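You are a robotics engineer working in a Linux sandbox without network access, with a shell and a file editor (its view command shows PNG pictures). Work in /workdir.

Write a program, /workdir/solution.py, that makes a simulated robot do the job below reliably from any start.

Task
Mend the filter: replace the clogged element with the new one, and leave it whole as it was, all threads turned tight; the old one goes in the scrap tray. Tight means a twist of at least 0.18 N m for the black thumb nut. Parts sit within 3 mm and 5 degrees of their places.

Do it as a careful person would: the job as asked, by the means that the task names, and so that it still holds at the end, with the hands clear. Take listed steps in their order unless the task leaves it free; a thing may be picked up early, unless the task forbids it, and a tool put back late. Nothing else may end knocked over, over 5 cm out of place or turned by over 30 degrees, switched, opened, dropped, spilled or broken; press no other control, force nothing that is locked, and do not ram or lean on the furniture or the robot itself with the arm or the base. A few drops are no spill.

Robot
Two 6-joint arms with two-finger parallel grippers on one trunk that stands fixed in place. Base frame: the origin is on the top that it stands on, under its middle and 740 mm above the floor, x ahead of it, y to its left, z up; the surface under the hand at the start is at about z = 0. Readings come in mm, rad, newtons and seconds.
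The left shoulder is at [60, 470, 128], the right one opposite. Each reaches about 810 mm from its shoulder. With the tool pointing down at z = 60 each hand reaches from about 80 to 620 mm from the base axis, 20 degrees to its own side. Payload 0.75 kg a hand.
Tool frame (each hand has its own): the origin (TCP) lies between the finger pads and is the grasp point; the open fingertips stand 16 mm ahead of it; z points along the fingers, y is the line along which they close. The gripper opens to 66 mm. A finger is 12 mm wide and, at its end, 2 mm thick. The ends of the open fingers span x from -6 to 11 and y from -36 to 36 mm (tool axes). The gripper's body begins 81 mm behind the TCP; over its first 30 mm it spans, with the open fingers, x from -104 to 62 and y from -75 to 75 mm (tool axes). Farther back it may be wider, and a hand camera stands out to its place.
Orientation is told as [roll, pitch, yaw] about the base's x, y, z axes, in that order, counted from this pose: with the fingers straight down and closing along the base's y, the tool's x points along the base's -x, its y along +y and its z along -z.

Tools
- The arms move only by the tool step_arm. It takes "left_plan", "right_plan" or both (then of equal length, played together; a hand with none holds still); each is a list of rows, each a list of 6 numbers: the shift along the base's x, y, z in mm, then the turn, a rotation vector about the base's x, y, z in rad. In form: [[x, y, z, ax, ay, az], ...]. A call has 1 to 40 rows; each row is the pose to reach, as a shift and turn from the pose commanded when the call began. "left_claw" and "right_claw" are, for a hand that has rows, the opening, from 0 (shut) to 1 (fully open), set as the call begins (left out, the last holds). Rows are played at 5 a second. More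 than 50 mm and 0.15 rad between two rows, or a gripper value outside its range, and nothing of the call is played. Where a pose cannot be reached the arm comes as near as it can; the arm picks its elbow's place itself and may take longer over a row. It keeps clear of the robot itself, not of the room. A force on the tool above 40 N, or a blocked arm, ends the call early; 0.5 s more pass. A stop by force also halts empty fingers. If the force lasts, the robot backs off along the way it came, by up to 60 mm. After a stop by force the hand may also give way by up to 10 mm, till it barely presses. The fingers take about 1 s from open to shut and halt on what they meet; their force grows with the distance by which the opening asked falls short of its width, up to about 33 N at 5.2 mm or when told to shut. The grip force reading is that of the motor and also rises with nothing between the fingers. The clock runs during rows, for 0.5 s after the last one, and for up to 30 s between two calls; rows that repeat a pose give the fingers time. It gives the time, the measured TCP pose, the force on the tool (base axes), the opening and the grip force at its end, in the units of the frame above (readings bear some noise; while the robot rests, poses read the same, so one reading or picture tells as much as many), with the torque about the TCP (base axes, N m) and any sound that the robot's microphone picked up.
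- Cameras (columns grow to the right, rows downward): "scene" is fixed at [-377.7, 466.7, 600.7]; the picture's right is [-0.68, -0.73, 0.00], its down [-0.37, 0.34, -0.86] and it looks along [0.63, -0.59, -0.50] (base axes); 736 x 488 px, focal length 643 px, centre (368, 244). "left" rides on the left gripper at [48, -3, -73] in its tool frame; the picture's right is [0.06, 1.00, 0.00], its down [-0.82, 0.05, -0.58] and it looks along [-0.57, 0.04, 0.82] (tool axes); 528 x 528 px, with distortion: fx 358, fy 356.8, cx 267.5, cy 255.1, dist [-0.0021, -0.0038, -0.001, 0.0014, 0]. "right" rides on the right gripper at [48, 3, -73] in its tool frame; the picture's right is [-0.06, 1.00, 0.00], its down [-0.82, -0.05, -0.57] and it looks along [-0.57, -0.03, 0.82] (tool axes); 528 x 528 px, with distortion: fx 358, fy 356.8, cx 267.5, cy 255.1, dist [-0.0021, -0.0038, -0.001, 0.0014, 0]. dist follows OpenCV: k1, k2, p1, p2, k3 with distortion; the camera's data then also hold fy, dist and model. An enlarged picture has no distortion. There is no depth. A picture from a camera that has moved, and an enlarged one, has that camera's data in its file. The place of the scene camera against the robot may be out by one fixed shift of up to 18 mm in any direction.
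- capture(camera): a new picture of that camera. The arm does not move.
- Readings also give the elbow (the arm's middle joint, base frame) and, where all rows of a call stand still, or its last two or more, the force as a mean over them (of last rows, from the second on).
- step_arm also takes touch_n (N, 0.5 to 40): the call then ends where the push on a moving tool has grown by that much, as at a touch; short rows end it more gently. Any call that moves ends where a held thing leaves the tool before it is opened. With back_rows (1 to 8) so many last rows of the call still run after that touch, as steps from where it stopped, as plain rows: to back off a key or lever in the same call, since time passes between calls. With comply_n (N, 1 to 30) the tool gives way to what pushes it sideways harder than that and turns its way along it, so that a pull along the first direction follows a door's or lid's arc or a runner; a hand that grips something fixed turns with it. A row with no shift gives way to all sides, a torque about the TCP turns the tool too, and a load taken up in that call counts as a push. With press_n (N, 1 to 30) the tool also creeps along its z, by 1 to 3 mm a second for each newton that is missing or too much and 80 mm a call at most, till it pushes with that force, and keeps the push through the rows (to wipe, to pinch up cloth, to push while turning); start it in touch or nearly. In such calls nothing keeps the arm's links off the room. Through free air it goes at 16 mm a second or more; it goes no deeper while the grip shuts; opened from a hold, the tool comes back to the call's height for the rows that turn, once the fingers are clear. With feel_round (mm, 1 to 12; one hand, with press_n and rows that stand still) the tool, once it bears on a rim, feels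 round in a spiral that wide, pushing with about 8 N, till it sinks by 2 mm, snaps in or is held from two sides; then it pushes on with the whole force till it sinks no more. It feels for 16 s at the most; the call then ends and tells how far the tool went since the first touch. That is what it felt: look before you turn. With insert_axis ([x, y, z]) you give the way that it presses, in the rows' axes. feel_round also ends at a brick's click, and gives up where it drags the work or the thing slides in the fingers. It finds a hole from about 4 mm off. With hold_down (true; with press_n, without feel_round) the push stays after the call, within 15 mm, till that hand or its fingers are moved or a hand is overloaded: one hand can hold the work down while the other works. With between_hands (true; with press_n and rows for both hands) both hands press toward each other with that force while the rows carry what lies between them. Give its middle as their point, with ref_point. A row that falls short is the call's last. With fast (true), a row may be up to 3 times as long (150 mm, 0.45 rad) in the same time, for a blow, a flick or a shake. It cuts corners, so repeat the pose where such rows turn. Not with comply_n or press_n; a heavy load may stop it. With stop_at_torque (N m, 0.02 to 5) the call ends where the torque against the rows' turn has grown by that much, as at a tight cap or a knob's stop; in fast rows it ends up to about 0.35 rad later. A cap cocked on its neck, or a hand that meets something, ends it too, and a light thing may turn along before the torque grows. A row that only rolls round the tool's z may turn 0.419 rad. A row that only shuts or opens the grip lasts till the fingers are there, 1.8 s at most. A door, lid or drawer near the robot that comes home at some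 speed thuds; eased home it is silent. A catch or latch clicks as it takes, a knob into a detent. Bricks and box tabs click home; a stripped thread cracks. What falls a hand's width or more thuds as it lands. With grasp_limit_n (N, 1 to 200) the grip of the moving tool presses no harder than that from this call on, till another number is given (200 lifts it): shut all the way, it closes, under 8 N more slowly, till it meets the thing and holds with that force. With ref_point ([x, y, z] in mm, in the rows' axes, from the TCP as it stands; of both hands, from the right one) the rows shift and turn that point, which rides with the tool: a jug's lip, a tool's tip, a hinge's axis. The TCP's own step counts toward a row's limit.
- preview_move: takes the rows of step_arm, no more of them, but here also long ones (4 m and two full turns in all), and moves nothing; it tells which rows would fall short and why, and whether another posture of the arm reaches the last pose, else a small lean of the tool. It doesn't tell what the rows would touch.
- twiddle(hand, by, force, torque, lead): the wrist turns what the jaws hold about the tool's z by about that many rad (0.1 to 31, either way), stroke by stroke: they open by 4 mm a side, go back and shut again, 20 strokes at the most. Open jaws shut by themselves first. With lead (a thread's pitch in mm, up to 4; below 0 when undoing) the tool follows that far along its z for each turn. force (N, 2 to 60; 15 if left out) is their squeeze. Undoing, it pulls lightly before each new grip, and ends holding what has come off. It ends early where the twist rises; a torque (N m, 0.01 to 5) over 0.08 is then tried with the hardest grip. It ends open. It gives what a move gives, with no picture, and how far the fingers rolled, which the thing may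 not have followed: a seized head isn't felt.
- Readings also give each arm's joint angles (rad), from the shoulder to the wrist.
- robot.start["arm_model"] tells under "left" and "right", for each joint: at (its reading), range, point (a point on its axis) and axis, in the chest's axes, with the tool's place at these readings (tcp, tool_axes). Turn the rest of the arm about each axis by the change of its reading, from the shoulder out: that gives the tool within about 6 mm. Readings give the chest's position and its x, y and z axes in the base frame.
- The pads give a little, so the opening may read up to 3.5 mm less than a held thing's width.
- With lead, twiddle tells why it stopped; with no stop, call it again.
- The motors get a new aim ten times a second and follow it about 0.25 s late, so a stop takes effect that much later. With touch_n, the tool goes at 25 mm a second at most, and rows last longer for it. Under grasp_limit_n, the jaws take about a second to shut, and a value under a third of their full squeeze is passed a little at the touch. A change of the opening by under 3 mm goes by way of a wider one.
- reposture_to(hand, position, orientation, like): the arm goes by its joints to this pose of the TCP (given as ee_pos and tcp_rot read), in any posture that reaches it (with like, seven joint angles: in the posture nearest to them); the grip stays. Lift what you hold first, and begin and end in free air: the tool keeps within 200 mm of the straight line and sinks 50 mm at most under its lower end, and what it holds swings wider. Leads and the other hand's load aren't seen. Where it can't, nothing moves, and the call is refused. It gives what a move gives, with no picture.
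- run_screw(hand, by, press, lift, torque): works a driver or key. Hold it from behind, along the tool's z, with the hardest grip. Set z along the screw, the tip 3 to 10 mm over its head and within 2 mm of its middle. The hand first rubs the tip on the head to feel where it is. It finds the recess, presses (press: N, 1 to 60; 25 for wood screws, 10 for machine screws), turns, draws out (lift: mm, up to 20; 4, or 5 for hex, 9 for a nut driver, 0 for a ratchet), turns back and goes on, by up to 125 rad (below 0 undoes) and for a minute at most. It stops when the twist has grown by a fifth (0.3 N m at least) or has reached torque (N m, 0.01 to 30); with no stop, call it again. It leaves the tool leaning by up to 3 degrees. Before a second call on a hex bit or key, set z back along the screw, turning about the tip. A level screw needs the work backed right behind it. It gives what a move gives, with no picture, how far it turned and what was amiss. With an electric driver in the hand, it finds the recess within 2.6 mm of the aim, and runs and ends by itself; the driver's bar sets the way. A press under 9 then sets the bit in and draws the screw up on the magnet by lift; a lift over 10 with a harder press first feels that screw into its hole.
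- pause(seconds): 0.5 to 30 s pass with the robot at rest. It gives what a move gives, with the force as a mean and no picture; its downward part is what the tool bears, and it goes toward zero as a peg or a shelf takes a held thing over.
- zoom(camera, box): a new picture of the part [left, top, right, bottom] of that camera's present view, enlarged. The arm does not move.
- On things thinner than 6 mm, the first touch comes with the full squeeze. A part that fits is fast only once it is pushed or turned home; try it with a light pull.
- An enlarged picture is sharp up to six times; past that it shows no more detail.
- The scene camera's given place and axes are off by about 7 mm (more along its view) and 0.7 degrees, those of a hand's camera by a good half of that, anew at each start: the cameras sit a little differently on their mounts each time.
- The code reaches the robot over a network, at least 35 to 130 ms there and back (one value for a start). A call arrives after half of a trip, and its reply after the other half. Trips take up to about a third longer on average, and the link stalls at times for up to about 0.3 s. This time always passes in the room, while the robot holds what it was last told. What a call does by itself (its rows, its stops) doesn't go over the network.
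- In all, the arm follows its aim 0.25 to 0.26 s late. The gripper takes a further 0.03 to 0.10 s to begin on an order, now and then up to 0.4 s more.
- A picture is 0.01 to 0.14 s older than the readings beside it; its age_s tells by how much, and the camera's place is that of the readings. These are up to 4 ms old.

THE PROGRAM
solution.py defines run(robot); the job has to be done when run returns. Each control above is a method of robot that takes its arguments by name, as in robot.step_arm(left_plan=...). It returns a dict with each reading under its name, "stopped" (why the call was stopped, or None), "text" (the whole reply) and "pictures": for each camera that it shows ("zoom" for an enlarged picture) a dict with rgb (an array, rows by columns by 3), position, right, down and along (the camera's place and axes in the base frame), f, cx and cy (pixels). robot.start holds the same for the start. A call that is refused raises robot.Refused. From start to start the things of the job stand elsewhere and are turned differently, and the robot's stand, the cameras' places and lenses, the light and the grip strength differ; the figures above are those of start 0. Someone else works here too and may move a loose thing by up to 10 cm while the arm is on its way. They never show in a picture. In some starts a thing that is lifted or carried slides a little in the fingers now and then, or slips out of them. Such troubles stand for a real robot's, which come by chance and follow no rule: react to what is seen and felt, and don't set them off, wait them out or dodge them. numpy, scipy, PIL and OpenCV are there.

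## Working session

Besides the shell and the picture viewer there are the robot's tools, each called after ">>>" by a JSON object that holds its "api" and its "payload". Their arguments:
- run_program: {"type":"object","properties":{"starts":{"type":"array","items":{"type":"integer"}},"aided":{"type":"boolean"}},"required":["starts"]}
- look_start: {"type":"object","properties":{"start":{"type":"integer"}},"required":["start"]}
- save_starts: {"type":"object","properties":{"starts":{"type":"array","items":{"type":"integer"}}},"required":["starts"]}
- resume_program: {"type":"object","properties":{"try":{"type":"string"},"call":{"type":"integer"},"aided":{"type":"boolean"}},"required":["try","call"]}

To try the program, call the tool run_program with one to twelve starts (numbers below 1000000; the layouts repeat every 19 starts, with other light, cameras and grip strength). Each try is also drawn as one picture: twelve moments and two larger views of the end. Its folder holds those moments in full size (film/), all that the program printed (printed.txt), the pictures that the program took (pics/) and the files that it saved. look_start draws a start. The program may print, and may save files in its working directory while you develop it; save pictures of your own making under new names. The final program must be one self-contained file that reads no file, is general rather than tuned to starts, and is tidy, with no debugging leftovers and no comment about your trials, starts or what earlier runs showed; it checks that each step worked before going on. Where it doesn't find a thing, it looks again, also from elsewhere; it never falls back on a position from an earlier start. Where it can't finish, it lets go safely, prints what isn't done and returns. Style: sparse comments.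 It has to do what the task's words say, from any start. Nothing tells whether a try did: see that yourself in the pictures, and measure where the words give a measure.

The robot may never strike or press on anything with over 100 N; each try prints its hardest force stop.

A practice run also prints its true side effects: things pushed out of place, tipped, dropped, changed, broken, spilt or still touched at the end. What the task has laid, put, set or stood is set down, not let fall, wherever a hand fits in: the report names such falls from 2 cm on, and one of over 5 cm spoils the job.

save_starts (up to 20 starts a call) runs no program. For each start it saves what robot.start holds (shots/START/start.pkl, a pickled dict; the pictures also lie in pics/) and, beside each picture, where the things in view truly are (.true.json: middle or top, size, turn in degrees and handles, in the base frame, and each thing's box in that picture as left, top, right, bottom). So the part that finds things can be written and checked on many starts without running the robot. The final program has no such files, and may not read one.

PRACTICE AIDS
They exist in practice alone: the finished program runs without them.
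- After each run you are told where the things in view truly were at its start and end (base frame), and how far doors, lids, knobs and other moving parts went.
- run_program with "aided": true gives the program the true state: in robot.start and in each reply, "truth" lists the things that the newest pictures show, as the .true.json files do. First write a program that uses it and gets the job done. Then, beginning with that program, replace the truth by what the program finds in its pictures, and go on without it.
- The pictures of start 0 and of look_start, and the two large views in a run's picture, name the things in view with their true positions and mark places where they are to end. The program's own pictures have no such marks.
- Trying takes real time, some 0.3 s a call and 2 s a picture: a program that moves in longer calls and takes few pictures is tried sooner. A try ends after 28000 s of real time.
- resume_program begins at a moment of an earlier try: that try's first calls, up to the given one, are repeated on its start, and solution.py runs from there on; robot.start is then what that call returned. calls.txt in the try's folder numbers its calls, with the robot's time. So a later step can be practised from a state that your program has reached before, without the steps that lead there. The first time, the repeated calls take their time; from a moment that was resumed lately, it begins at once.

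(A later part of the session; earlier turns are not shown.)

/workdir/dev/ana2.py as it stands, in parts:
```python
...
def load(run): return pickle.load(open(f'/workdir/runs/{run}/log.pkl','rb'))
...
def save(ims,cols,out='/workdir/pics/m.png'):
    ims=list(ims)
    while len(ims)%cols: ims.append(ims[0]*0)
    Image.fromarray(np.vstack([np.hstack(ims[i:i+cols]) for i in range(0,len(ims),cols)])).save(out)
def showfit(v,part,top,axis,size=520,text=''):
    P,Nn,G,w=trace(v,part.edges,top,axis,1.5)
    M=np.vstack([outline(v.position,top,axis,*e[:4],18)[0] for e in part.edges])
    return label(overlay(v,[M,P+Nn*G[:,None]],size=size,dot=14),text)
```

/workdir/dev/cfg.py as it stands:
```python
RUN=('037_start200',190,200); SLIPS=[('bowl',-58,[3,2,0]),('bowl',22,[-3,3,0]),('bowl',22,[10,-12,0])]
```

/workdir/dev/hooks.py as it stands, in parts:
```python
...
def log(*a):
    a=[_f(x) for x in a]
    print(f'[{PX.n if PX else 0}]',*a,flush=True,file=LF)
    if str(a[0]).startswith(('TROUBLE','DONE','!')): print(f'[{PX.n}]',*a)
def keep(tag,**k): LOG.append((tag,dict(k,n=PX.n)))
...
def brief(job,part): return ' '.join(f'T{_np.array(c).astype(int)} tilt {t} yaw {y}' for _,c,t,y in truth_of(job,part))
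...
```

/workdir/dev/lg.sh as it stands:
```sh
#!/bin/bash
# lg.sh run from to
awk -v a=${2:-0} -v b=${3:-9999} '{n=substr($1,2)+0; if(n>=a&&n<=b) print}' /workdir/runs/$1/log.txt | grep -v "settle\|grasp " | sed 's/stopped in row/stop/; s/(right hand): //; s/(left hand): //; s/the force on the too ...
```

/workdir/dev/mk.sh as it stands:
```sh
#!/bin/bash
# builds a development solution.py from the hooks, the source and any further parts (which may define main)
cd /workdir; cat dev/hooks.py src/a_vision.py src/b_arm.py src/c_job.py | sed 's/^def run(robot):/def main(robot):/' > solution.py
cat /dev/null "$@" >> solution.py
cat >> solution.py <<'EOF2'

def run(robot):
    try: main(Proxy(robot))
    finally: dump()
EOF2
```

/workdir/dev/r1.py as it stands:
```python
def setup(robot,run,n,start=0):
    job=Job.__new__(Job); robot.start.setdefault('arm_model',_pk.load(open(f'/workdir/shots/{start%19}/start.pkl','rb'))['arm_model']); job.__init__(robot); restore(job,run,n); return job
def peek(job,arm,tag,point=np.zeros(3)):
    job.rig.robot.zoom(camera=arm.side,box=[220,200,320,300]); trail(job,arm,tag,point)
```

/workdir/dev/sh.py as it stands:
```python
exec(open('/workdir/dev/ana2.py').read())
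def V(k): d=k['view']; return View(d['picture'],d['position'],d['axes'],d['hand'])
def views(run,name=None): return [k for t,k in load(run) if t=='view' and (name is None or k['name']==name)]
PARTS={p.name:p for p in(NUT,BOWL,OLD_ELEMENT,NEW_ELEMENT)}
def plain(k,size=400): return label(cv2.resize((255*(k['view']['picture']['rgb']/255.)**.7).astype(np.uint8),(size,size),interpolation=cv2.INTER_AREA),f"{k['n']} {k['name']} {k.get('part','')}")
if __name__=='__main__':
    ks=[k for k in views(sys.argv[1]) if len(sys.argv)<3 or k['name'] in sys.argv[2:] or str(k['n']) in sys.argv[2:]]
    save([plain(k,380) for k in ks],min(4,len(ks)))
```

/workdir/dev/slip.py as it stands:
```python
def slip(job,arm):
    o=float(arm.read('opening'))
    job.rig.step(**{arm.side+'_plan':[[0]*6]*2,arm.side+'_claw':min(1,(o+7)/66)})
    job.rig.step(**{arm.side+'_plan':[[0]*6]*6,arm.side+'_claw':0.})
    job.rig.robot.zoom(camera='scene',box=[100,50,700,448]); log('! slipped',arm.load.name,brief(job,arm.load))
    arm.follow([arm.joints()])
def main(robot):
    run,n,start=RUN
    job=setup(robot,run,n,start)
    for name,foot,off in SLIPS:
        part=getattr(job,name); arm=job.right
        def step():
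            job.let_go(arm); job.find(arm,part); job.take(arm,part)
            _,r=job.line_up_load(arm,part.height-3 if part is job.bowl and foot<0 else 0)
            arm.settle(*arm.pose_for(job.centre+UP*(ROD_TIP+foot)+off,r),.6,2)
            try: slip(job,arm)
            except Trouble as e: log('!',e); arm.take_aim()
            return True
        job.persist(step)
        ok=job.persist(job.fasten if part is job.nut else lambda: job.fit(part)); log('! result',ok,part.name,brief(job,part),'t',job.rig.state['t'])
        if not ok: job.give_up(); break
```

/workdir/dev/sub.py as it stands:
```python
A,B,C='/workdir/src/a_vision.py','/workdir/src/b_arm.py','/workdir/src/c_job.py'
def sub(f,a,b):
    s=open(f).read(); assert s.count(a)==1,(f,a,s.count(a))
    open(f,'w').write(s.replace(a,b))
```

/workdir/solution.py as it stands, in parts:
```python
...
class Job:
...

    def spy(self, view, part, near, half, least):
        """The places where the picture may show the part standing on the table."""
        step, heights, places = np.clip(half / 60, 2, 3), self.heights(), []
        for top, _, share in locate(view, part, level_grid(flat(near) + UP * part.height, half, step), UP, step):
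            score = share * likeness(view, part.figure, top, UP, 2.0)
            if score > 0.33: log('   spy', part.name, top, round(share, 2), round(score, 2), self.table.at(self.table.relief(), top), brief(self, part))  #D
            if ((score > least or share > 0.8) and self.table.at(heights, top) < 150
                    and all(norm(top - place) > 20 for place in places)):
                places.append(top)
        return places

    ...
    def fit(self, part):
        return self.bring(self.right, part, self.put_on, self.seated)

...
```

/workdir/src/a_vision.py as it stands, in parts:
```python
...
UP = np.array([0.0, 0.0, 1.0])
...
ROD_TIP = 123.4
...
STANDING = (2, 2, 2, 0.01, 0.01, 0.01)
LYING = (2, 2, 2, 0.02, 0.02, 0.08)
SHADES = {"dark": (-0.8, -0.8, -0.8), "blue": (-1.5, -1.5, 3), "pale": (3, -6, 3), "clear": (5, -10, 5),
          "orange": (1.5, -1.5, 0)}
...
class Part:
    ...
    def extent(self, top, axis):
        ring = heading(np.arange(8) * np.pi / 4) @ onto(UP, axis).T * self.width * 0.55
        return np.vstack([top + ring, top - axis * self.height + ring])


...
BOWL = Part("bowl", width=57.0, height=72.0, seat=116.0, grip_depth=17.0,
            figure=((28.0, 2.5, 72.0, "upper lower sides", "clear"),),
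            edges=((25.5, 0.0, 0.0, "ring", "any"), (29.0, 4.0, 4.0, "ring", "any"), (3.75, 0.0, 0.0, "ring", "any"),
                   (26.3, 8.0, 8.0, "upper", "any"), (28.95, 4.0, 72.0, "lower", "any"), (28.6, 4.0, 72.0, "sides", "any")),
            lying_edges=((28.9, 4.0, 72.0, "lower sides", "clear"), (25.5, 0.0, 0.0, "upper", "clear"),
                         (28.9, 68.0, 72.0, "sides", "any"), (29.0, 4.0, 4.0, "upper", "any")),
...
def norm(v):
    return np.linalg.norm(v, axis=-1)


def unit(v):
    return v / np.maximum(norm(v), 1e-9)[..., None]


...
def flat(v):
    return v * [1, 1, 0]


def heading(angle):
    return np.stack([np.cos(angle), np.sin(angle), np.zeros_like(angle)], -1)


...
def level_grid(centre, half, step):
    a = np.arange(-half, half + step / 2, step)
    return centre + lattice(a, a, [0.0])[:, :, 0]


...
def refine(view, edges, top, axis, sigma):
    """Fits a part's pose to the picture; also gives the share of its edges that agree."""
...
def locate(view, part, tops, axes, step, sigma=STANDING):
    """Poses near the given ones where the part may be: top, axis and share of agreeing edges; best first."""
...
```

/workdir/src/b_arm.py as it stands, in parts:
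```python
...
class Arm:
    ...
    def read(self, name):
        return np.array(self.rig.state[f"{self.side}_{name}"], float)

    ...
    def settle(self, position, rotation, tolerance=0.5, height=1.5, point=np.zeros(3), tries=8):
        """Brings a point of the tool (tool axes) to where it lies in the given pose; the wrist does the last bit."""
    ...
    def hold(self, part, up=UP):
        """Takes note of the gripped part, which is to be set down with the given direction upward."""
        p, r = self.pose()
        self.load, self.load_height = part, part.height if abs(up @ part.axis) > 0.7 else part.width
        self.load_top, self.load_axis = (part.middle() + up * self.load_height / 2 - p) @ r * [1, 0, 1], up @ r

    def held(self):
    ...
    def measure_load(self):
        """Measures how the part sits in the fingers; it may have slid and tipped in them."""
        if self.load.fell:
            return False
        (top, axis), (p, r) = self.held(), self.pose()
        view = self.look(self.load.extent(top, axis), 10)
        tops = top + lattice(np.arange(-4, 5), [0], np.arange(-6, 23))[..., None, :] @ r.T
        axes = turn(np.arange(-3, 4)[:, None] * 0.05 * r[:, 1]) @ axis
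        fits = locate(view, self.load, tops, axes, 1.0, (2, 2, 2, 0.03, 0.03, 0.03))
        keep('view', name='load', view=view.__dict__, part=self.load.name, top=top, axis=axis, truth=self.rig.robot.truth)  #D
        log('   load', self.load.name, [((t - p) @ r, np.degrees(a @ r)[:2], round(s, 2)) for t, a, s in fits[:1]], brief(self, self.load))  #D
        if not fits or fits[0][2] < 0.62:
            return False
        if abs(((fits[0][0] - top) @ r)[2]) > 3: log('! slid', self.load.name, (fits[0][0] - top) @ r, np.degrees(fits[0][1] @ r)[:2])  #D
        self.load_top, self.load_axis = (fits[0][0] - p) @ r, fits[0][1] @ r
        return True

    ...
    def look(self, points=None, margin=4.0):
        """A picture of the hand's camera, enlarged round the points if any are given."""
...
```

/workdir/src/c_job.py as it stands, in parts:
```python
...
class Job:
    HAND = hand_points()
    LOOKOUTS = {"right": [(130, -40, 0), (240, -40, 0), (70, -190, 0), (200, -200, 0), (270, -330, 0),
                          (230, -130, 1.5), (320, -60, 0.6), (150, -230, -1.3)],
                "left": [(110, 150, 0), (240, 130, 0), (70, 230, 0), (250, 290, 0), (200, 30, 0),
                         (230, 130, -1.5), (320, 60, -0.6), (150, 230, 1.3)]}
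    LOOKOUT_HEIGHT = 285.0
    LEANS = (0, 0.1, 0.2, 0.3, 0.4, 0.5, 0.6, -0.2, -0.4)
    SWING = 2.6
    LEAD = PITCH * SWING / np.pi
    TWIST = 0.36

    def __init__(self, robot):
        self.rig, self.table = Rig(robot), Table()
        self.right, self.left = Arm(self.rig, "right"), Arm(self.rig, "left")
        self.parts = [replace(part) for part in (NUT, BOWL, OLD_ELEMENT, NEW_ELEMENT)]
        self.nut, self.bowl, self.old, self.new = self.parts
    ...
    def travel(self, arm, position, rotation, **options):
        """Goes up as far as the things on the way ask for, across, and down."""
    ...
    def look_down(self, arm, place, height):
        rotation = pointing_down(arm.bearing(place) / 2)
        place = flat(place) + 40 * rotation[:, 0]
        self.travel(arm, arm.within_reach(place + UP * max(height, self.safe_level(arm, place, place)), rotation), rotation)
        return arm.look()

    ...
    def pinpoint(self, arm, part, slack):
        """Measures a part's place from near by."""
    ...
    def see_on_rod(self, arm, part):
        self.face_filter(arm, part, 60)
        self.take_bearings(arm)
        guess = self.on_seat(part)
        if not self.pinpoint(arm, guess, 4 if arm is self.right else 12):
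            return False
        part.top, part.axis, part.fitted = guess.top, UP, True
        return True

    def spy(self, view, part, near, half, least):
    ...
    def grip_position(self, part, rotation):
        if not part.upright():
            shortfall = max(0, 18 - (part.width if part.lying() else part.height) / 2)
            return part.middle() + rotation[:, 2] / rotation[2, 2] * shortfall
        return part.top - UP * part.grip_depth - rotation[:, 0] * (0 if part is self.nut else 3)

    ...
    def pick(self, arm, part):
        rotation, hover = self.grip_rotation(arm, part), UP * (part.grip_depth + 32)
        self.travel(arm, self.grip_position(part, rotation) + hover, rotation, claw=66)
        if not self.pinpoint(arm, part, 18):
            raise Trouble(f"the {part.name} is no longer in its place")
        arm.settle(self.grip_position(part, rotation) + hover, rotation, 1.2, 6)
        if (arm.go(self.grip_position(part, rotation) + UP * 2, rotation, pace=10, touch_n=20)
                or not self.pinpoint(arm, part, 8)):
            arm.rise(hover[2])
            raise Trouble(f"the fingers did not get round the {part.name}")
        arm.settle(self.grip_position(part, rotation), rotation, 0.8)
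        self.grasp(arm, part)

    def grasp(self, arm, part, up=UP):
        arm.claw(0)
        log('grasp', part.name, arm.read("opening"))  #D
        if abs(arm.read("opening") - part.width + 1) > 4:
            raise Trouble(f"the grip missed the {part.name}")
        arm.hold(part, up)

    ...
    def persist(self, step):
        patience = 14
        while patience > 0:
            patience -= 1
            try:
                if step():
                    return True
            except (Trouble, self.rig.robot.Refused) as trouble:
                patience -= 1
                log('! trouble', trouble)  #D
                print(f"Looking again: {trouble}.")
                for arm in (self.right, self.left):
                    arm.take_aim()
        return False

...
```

View /workdir/pics/m.png

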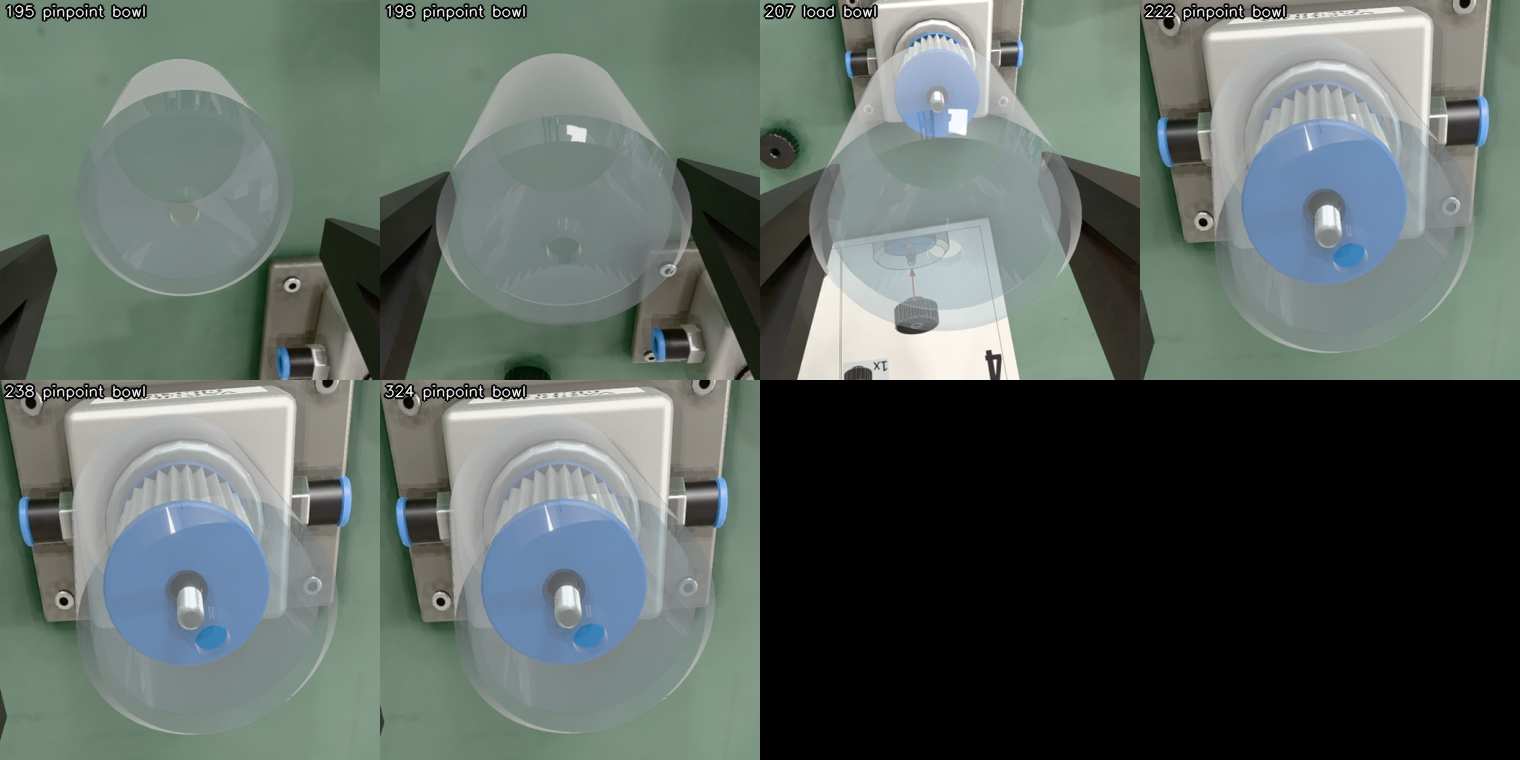

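```bash
cd /workdir; python3 - <<'E'
exec(open('/workdir/dev/sub.py').read())
sub(C,'''        place = flat(place) + 40 * rotation[:, 0]
        self.travel(''','''        place = flat(place) + 40 * rotation[:, 0]
        place = unit(place) * max(norm(place), self.TRUNK_ROOM)
        self.travel(''')
sub(C,'''    LOOKOUT_HEIGHT = 285.0
''','''    LOOKOUT_HEIGHT = 285.0
    TRUNK_ROOM = 125.0
''')
sub(C,'''        if not self.pinpoint(arm, guess, 4 if arm is self.right else 12):
            return False
        part.top, part.axis, part.fitted = guess.top, UP, True
        return True
''','''        seen = (self.pinpoint(arm, guess, 4 if arm is self.right else 12)
                or part is self.bowl and self.see_hanging(arm, guess))
        if seen:
            part.top, part.axis, part.fitted = guess.top, guess.axis, True
        return seen

    def see_hanging(self, arm, bowl):
        """Looks for the bowl hanging aslant on the rod's tip."""
        middle, axes = self.centre + UP * (ROD_TIP + 4 - bowl.height / 2), unit(level_grid(UP, 0.2, 0.05))
        view = arm.look(bowl.extent(middle + UP * bowl.height / 2, UP), 12)
        tops = level_grid(middle, 4, 1.0)[..., None, None, :] + axes * bowl.height / 2
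        fits = locate(view, bowl, tops, axes, 1.0, ASLANT)
        keep('view', name='hanging', view=view.__dict__, part=bowl.name, centre=self.centre, truth=self.rig.robot.truth)  #D
        log('!  hanging', [(t - self.centre, np.degrees(a[:2]), round(s, 2)) for t, a, s in fits[:1]], brief(self, bowl))  #D
        if not fits or fits[0][2] < 0.55:
            return False
        bowl.top, bowl.axis, _ = fits[0]
        return True
''')
sub(A,'''LYING = (2, 2, 2, 0.02, 0.02, 0.08)
''','''ASLANT = (2, 2, 2, 0.03, 0.03, 0.03)
LYING = (2, 2, 2, 0.02, 0.02, 0.08)
''')
sub(B,'''1.0, (2, 2, 2, 0.03, 0.03, 0.03))''','''1.0, ASLANT)''')
sub(C,'''        return part.top - UP * part.grip_depth - rotation''','''        return part.top - part.axis * part.grip_depth - rotation''')
sub(C,'''        arm.settle(self.grip_position(part, rotation), rotation, 0.8)
        self.grasp(arm, part)
''','''        arm.settle(self.grip_position(part, rotation), rotation, 0.8)
        self.grasp(arm, part, part.axis)
''')
sub(B,'''        self.load_top, self.load_axis = (part.middle() + up * self.load_height / 2 - p) @ r * [1, 0, 1], up @ r
''','''        self.load_top = (part.middle() + up * self.load_height / 2 - p) @ r * [1, 0, 1]
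        self.load_axis = unit(up @ r * [1, 0, 1])
''')
E
cat > dev/t70.py <<'E'
import sys; sys.argv=sys.argv[:1]
exec(open('/workdir/dev/sh.py').read().split("if __name__")[0])
ims=[]
st=[k for t,k in load('037_start200') if t=='snap'][-1]['st']; c=st['job']['centre']
for k in views('044_start200','pinpoint')[2:]:
    v=V(k); t0=time.time()
    middle, axes = c + UP * (ROD_TIP + 4 - 36), unit(level_grid(UP, 0.2, 0.05))
    tops = level_grid(middle, 4, 1.0)[..., None, None, :] + axes * 36
    f=locate(v,BOWL,tops,axes,1.0,ASLANT); print(round(time.time()-t0,1),[(t-c,np.degrees(a[:2]),round(s,2)) for t,a,s in f[:3]])
    ims.append(showfit(v,BOWL,*f[0][:2],500))
save(ims,3)
E
python3 dev/t70.py
```

```text
0.7 [(array([ -4.  ,   0.7 , 128.84]), array([-10.43,  -0.86]), np.float64(0.54)), (array([ -7.31,   0.19, 124.4 ]), array([-10.87,  -1.67]), np.float64(0.53)), (array([ -3.5 ,   0.91, 128.37]), array([-9.82,  1.1 ]), np.float64(0.52))]
0.8 [(array([ -4.13,   0.51, 128.46]), array([-11.93,  -4.6 ]), np.float64(0.53)), (array([ -2.65,   1.19, 127.25]), array([-10.06,  -0.91]), np.float64(0.52)), (array([ -5.7 ,   2.38, 126.33]), array([-13.29,   5.3 ]), np.float64(0.42))]
0.8 [(array([ -3.17,  -1.  , 127.26]), array([-10.47,  -1.44]), np.float64(0.48)), (array([ -2.62,   0.71, 126.53]), array([-10.12,  -3.78]), np.float64(0.47)), (array([ -3.9 ,   0.78, 128.44]), array([-11.11,  -0.21]), np.float64(0.46))]
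```

View /workdir/pics/m.png

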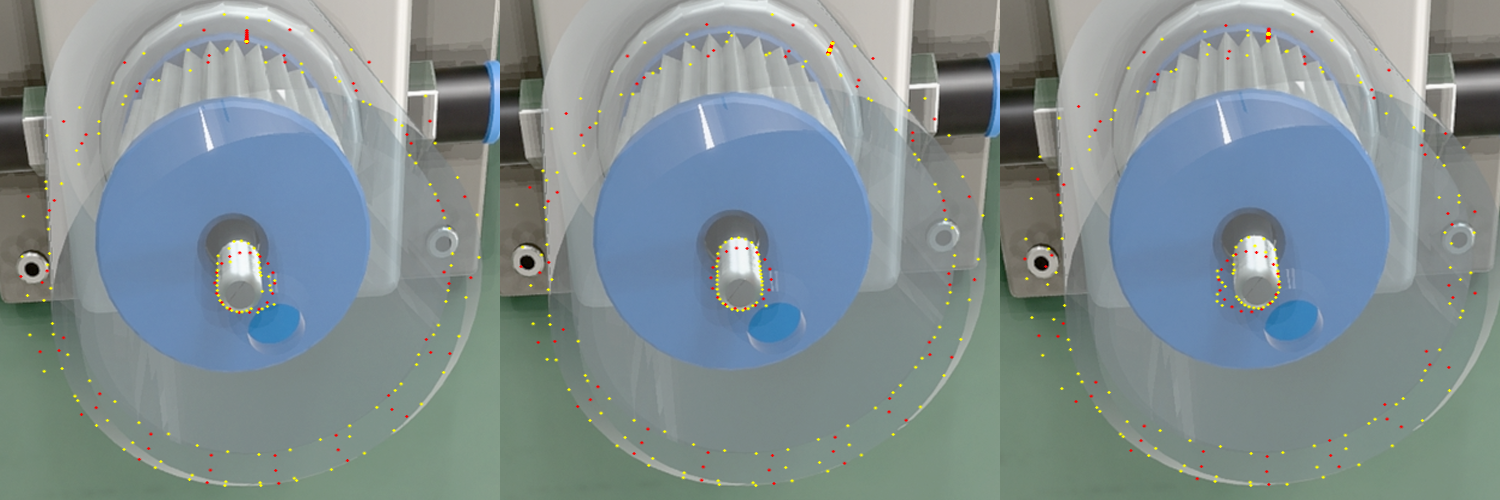

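```bash
cd /workdir; cat > dev/t70.py <<'E'
import sys; sys.argv=sys.argv[:1]
exec(open('/workdir/dev/sh.py').read().split("if __name__")[0])
ims=[]
st=[k for t,k in load('037_start200') if t=='snap'][-1]['st']; c=st['job']['centre']
for k in views('044_start200','pinpoint')[2:]:
    v=V(k); t0=time.time()
    ways=heading(np.arange(24)*np.pi/12)
    f=[refine(v,BOWL.edges,c+UP*(ROD_TIP+4)+w*6,unit(UP+w*.17),ASLANT) for w in ways]; print([round(float(x[2]),2) for x in f])
    f.sort(key=lambda x:-x[2])
    print(round(time.time()-t0,1),[(t-c,np.degrees(a[:2]),round(s,2)) for t,a,s in f[:3]])
    g=locate(v,BOWL,c+UP*(ROD_TIP+4)+ways*np.arange(4,9)[:,None,None],unit(UP+ways*.17),1.0,ASLANT); print([(t-c,np.degrees(a[:2]),round(s,2)) for t,a,s in g[:3]])
    ims.append(showfit(v,BOWL,*f[0][:2],500))
save(ims,3)
E
python3 dev/t70.py
```

```text
[0.41, 0.46, 0.83, 0.83, 0.84, 0.58, 0.52, 0.56, 0.48, 0.5, 0.38, 0.47, 0.51, 0.47, 0.48, 0.4, 0.4, 0.36, 0.33, 0.31, 0.35, 0.39, 0.38, 0.38]
1.2 [(array([  3.56,   4.33, 126.79]), array([6.82, 7.28]), np.float64(0.84)), (array([  3.57,   4.33, 126.78]), array([6.82, 7.28]), np.float64(0.83)), (array([  3.57,   4.33, 126.78]), array([6.82, 7.28]), np.float64(0.83))]
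[(array([  3.56,   4.33, 126.79]), array([6.82, 7.28]), np.float64(0.83)), (array([ -5.05,   1.54, 131.48]), array([-7.59,  0.54]), np.float64(0.64)), (array([ -4.57,   0.41, 129.52]), array([-10.35,  -2.99]), np.float64(0.47))]
[0.41, 0.43, 0.81, 0.81, 0.81, 0.61, 0.55, 0.55, 0.48, 0.5, 0.54, 0.58, 0.51, 0.39, 0.53, 0.42, 0.39, 0.35, 0.31, 0.33, 0.31, 0.35, 0.36, 0.42]
1.2 [(array([  3.54,   4.61, 127.28]), array([6.76, 7.35]), np.float64(0.81)), (array([  3.54,   4.61, 127.29]), array([6.76, 7.36]), np.float64(0.81)), (array([  3.54,   4.61, 127.28]), array([6.76, 7.35]), np.float64(0.81))]
[(array([  3.54,   4.61, 127.28]), array([6.76, 7.35]), np.float64(0.81)), (array([  2.02,   4.57, 127.22]), array([2.74, 8.12]), np.float64(0.62)), (array([ -4.84,   0.72, 129.55]), array([-12.19,  -1.38]), np.float64(0.53))]
[0.4, 0.43, 0.78, 0.78, 0.78, 0.62, 0.51, 0.6, 0.48, 0.49, 0.48, 0.36, 0.5, 0.43, 0.46, 0.46, 0.47, 0.34, 0.36, 0.33, 0.34, 0.35, 0.38, 0.43]
1.3 [(array([  3.43,   4.33, 127.02]), array([6.74, 7.33]), np.float64(0.78)), (array([  3.42,   4.34, 127.04]), array([6.74, 7.34]), np.float64(0.78)), (array([  3.43,   4.33, 127.01]), array([6.75, 7.34]), np.float64(0.78))]
[(array([  3.42,   4.34, 127.04]), array([6.74, 7.34]), np.float64(0.78)), (array([  2.03,   4.31, 126.76]), array([2.64, 8.13]), np.float64(0.56)), (array([ -5.1 ,   0.21, 129.32]), array([-12.21,  -2.52]), np.float64(0.44))]
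```

View /workdir/pics/m.png

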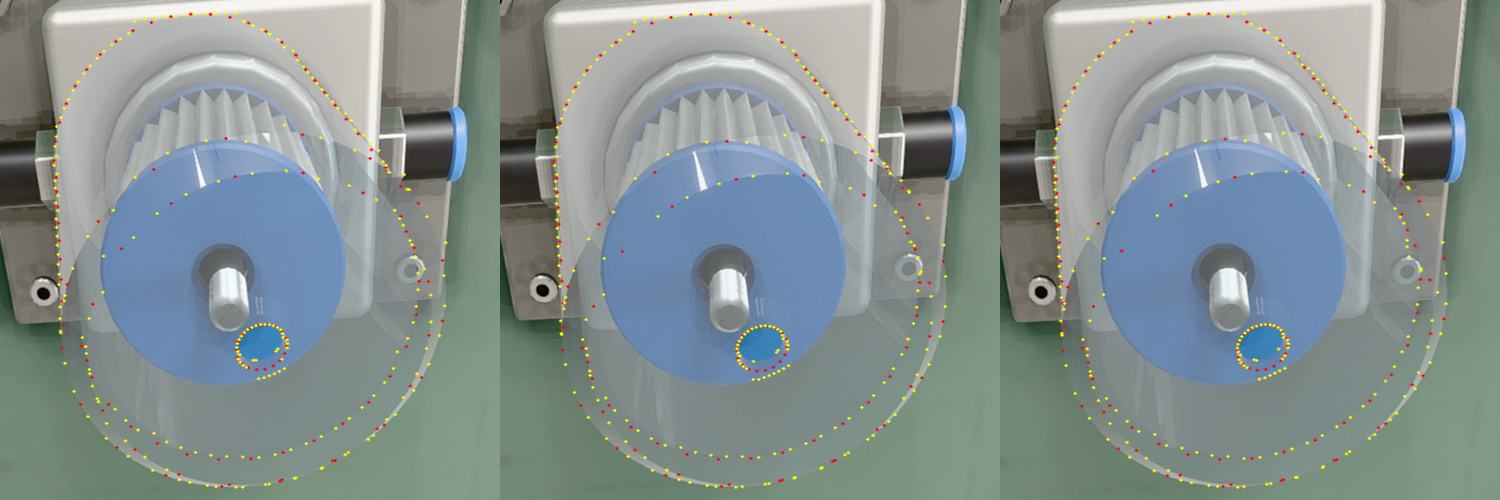

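```bash
cd /workdir; python3 - <<'E'
exec(open('/workdir/dev/sub.py').read())
s=open(C).read(); a=s.index('    def see_hanging'); b=s.index('    def spy(self')
s=s[:a]+'''    def see_hanging(self, arm, bowl):
        """Looks for the bowl hanging aslant on the rod's tip, with its hole beside it."""
        perch = self.centre + UP * (ROD_TIP + 4)
        view = arm.look(bowl.extent(perch, UP), 12)
        top, axis, share = max((refine(view, bowl.edges, perch + 6 * way, unit(UP + 0.17 * way), ASLANT)
                                for way in heading(np.arange(24) * np.pi / 12)), key=lambda fit: fit[2])
        keep('view', name='hanging', view=view.__dict__, part=bowl.name, centre=self.centre, truth=self.rig.robot.truth)  #D
        log('!  hanging', top - self.centre, np.degrees(axis[:2]), round(share, 2), brief(self, bowl))  #D
        bowl.top, bowl.axis = top, axis
        return share > 0.66

'''+s[b:]
open(C,'w').write(s)
E
dev/mk.sh dev/r1.py dev/slip.py dev/cfg.py; sed -i 's/patience = 14/patience = 6/' solution.py; python3 -m py_compile solution.py
```

```text
(no output)
```

>>> {"api": "resume_program", "payload": {"try": "037_start200", "call": 190, "aided": true}}

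```text
start 200: the program ran to its end; ended at 1243 s after 526 calls; force stops 0; side effects: none; picture: runs/045_start200/film.png
truly, at the start (base frame, mm): element middle [88.0, -216.0, 28.0], turned -130.0 degrees; clear filter bowl middle [205.0, -10.0, 80.0], turned -90.0 degrees; black thumb nut middle [205.0, -10.0, 126.0], turned -90.0 degrees; clogged element middle [205.0, -10.0, 79.0], turned -90.0 degrees; scrap tray top [92.0, 180.0, 4.0], turned -79.0 degrees; filter leaflet middle [472.0, -160.0, 133.0], turned -82.0 degrees; scrap tray middle [92.0, 180.0, 18.0], turned -79.0 degrees
truly, at the end (base frame, mm): element middle [204.0, -9.0, 79.0], turned -165.0 degrees; clear filter bowl middle [231.0, -31.0, 115.0], turned -109.0 degrees; black thumb nut middle [267.0, -137.0, 10.0], turned -150.0 degrees; clogged element middle [96.0, 182.0, 32.0], turned -75.0 degrees; scrap tray top [92.0, 181.0, 4.0], turned -79.0 degrees; filter leaflet middle [472.0, -160.0, 133.0], turned -82.0 degrees; scrap tray middle [92.0, 181.0, 18.0], turned -79.0 degrees; medium yellow-capped cup middle [383.0, 625.0, 84.0], turned 95.0 degrees
l was not found.
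[585] !  hanging [-5.4 -0.3 126.9] [-8.1 -0.3] 0.48 T[231 -31 115] tilt 56 yaw -109.0
[588] ! searching bowl T[231 -31 115] tilt 56 yaw -109.0
[609] !  make out bowl [197.5 -54.7 47.4] [-10.0 0.4 -0.6] 0.32 0.23 T[231 -31 115] tilt 56 yaw -109.0
[612] !  make out bowl [201.0 2.0 36.9] [-10.0 0.4 -0.3] 0.23 0.19 T[231 -31 115] tilt 56 yaw -109.0
[616] !  make out bowl   T[231 -31 115] tilt 56 yaw -109.0
[620] !  make out bowl [273.0 -31.6 22.1] [-3.1 9.5 -0.6] 0.06 0.06 T[231 -31 115] tilt 56 yaw -109.0
[626] !  make out bowl [404.8 -156.3 34.9] [-9.9 -1.5 0.1] 0.05 0.05 T[231 -31 115] tilt 56 yaw -109.0
[632] !  make out bowl [203.5 4.7 43.7] [10.0 0.2 -0.0] 0.22 0.15 T[231 -31 115] tilt 56 yaw -109.0
[635] !  make out bowl [263.2 -32.8 27.6] [7.1 -7.0 -0.5] 0.12 0.07 T[231 -31 115] tilt 56 yaw -109.0
[639] !  make out bowl [402.8 -138.2 37.6] [-9.9 -1.2 -0.6] 0.05  T[231 -31 115] tilt 56 yaw -109.0
[645] !  make out bowl [200.7 -57.4 34.1] [-10.0 -0.3 -0.1] 0.26 0.19 T[231 -31 115] tilt 56 yaw -109.0
[649] !  make out bowl [26.4 -35.0 43.0] [0.2 0.1 10.0] 0.31 0.24 T[231 -31 115] tilt 56 yaw -109.0
[653] !  make out bowl [361.7 -20.5 25.8] [4.0 9.1 -0.2] 0.04 0.02 T[231 -31 115] tilt 56 yaw -109.0
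[657] !  make out bowl [411.5 -347.3 37.4] [0.9 -10.0 0.0] 0.23 0.12 T[231 -31 115] tilt 56 yaw -109.0
[662] !  make out bowl [244.7 -3.8 17.5] [-7.3 6.8 0.1] 0.09 0.05 T[231 -31 115] tilt 56 yaw -109.0
[666] !  make out bowl [396.7 -82.1 34.8] [-9.9 -1.7 -0.2] 0.08 0.05 T[231 -31 115] tilt 56 yaw -109.0
[670] !  make out bowl [407.6 -290.0 33.4] [-1.1 9.9 0.2] 0.07 0.06 T[231 -31 115] tilt 56 yaw -109.0
[675] !  make out bowl [415.1 -218.3 27.6] [-10.0 -0.7 0.0] 0.07  T[231 -31 115] tilt 56 yaw -109.0
[681] !  make out bowl   T[231 -31 115] tilt 56 yaw -109.0
[684] !  make out bowl [21.4 -24.1 24.4] [7.6 -6.4 0.8] 0.22 0.20 T[231 -31 115] tilt 56 yaw -109.0
[689] !  make out bowl [396.4 -83.1 40.6] [-9.8 -1.2 -1.4] 0.12 0.05 T[231 -31 115] tilt 56 yaw -109.0
[695] !  make out bowl [416.8 -214.3 19.9] [-9.9 -1.6 -0.2] 0.07  T[231 -31 115] tilt 56 yaw -109.0
[702] !  make out bowl [398.4 -234.4 39.1] [-1.1 9.9 0.2] 0.09 0.08 T[231 -31 115] tilt 56 yaw -109.0
[705] !  make out bowl   T[231 -31 115] tilt 56 yaw -109.0
[711] !  hanging [-5.1 -1.2 125.9] [-6.7 -0.6] 0.49 T[231 -31 115] tilt 56 yaw -109.0
[711] ! trouble the bowl was not found
Looking again: the bowl was not found.
[713] ! result False bowl T[231 -31 115] tilt 56 yaw -109.0 t 1235.90
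```

```bash
cd /workdir; dev/lg.sh 045_start200 212 345 | grep -v "lumps\|make out\|rotation\|filter [0-9]" | cut -c1-170
```

```text
[219] ! slipped bowl T[205 -9 92] tilt 10 yaw -90.0
[221] >> step_arm {'touch_n': 12} -> stop 7 touch
[227] pinpoint bowl [2.0 1.0 118.6] 0.49 T[206 -10 92] tilt 10 yaw -90.0
[228] ! hanging [5.3 4.9 127.1] [7.2 6.8] 0.83 T[206 -10 92] tilt 10 yaw -90.0
[230] pinpoint bowl [4.7 4.5 127.2] 0.80 T[206 -10 92] tilt 10 yaw -90.0
[232] pinpoint bowl [4.1 3.6 127.6] 0.79 T[206 -10 92] tilt 10 yaw -90.0
[238] load bowl [3.5 0.2 -20.5] [-2.9 0.1] 0.47 T[204 -12 183] tilt 6 yaw -90.0
[238] ! trouble the bowl is not seen clearly in the fingers
[240] spot [110.0 -130.0 0.0] 52.00 0.00
[243] load bowl [4.3 0.1 -22.7] [-3.2 3.5] 0.60 T[ 102 -116 131] tilt 6 yaw -90.0
[245] >> step_arm {'touch_n': 8} -> stop 12 touch
[246] down [0.6 1.2 -2.7] T[ 105 -113 37] tilt 2 yaw -91.0
[251] spy bowl [114.3 -127.5 64.9] 0.80 0.60 0.00 T[ 105 -113 36] tilt 0 yaw -91.0
[254] pinpoint bowl [110.7 -128.9 68.6] 0.76 T[ 105 -113 36] tilt 0 yaw -91.0
[258] pinpoint bowl [110.6 -129.5 70.4] 0.87 T[ 105 -113 36] tilt 0 yaw -91.0
[271] load bowl [3.4 -0.3 -17.1] [-0.1 -0.2] 0.82 T[205 -11 184] tilt 0 yaw -91.0
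[279] aimed [-0.1 0.2 127.4] tilt [-0.2 -0.4] q5 1.27 F [0.4 1.5 0.6] -0.20 0.11 0.03 56.7 T[206 -8 94] tilt 0 yaw -91.0 t 473.10
[280] >> step_arm {'touch_n': 12} -> stop 9 touch
[281] pushed 0.9 [2.7 -1.1 99.8] tilt [-0.1 -0.5] q5 1.27 F [0.0 -0.9 -2.0] 0.01 -0.12 0.04 56.7 T[205 -10 80] tilt 0 yaw -91.0 t 476.30
[286] pinpoint bowl [0.3 0.5 115.5] 0.80 T[205 -10 80] tilt 0 yaw -91.0
[286] ! result True bowl T[205 -10 80] tilt 0 yaw -91.0 t 481.30
[289] pinpoint bowl [0.4 0.3 115.8] 0.81 T[205 -10 80] tilt 0 yaw -91.0
[291] pinpoint bowl [-0.1 0.1 116.2] 0.75 T[205 -10 80] tilt 0 yaw -91.0
[293] pinpoint bowl [-1.1 -0.6 117.0] 0.79 T[205 -10 80] tilt 0 yaw -91.0
[299] load bowl [3.4 -0.2 -18.2] [0.2 -0.0] 0.82 T[205 -11 182] tilt 0 yaw -91.0
[308] aimed [1.4 -1.5 128.6] tilt [-0.3 -0.3] q5 1.27 F [1.6 4.6 -2.9] 0.18 -0.14 0.02 56.3 T[207 -11 164] tilt 0 yaw -91.0 t 508.40
[319] ! slipped bowl T[204 -10 80] tilt 0 yaw -84.0
[320] ! the bowl slipped out of the fingers
[325] pinpoint bowl [-1.0 0.0 115.7] 0.78 T[204 -10 80] tilt 0 yaw -84.0
[325] ! result True bowl T[204 -10 80] tilt 0 yaw -84.0 t 527.10
[328] pinpoint bowl [-0.9 -0.0 115.8] 0.83 T[204 -10 80] tilt 0 yaw -84.0
[330] pinpoint bowl [-1.4 -0.5 116.2] 0.75 T[204 -10 80] tilt 0 yaw -84.0
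[332] pinpoint bowl [-2.5 -1.3 117.0] 0.73 T[204 -10 80] tilt 0 yaw -84.0
[343] load bowl [2.3 -0.1 -16.5] [-0.1 0.1] 0.79 T[205 -11 183] tilt 0 yaw -84.0
[344] aimed [0.2 0.0 130.2] tilt [0.1 -0.3] q5 1.28 F [1.1 0.3 2.6] -0.18 0.17 0.03 57.0 T[206 -10 166] tilt 0 yaw -84.0 t 551.10
```

View /workdir/runs/045_start200/film.png

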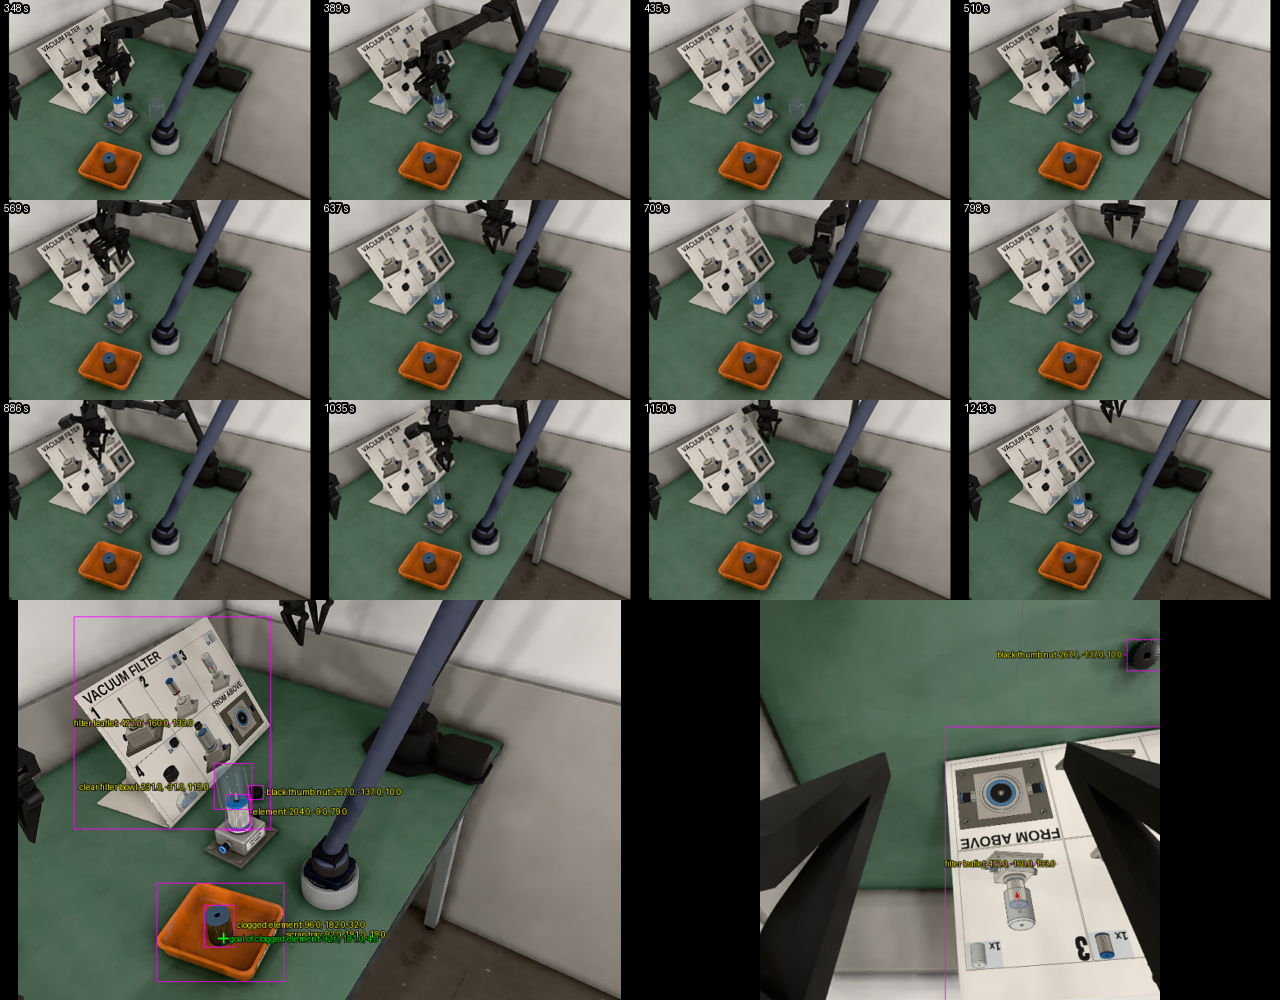

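```bash
cd /workdir; grep -il "crack" runs/0[2-4]*/log.txt; cp -r src old/src_046; dev/mk.sh; python3 -m py_compile solution.py
```

```text
(no output)
```

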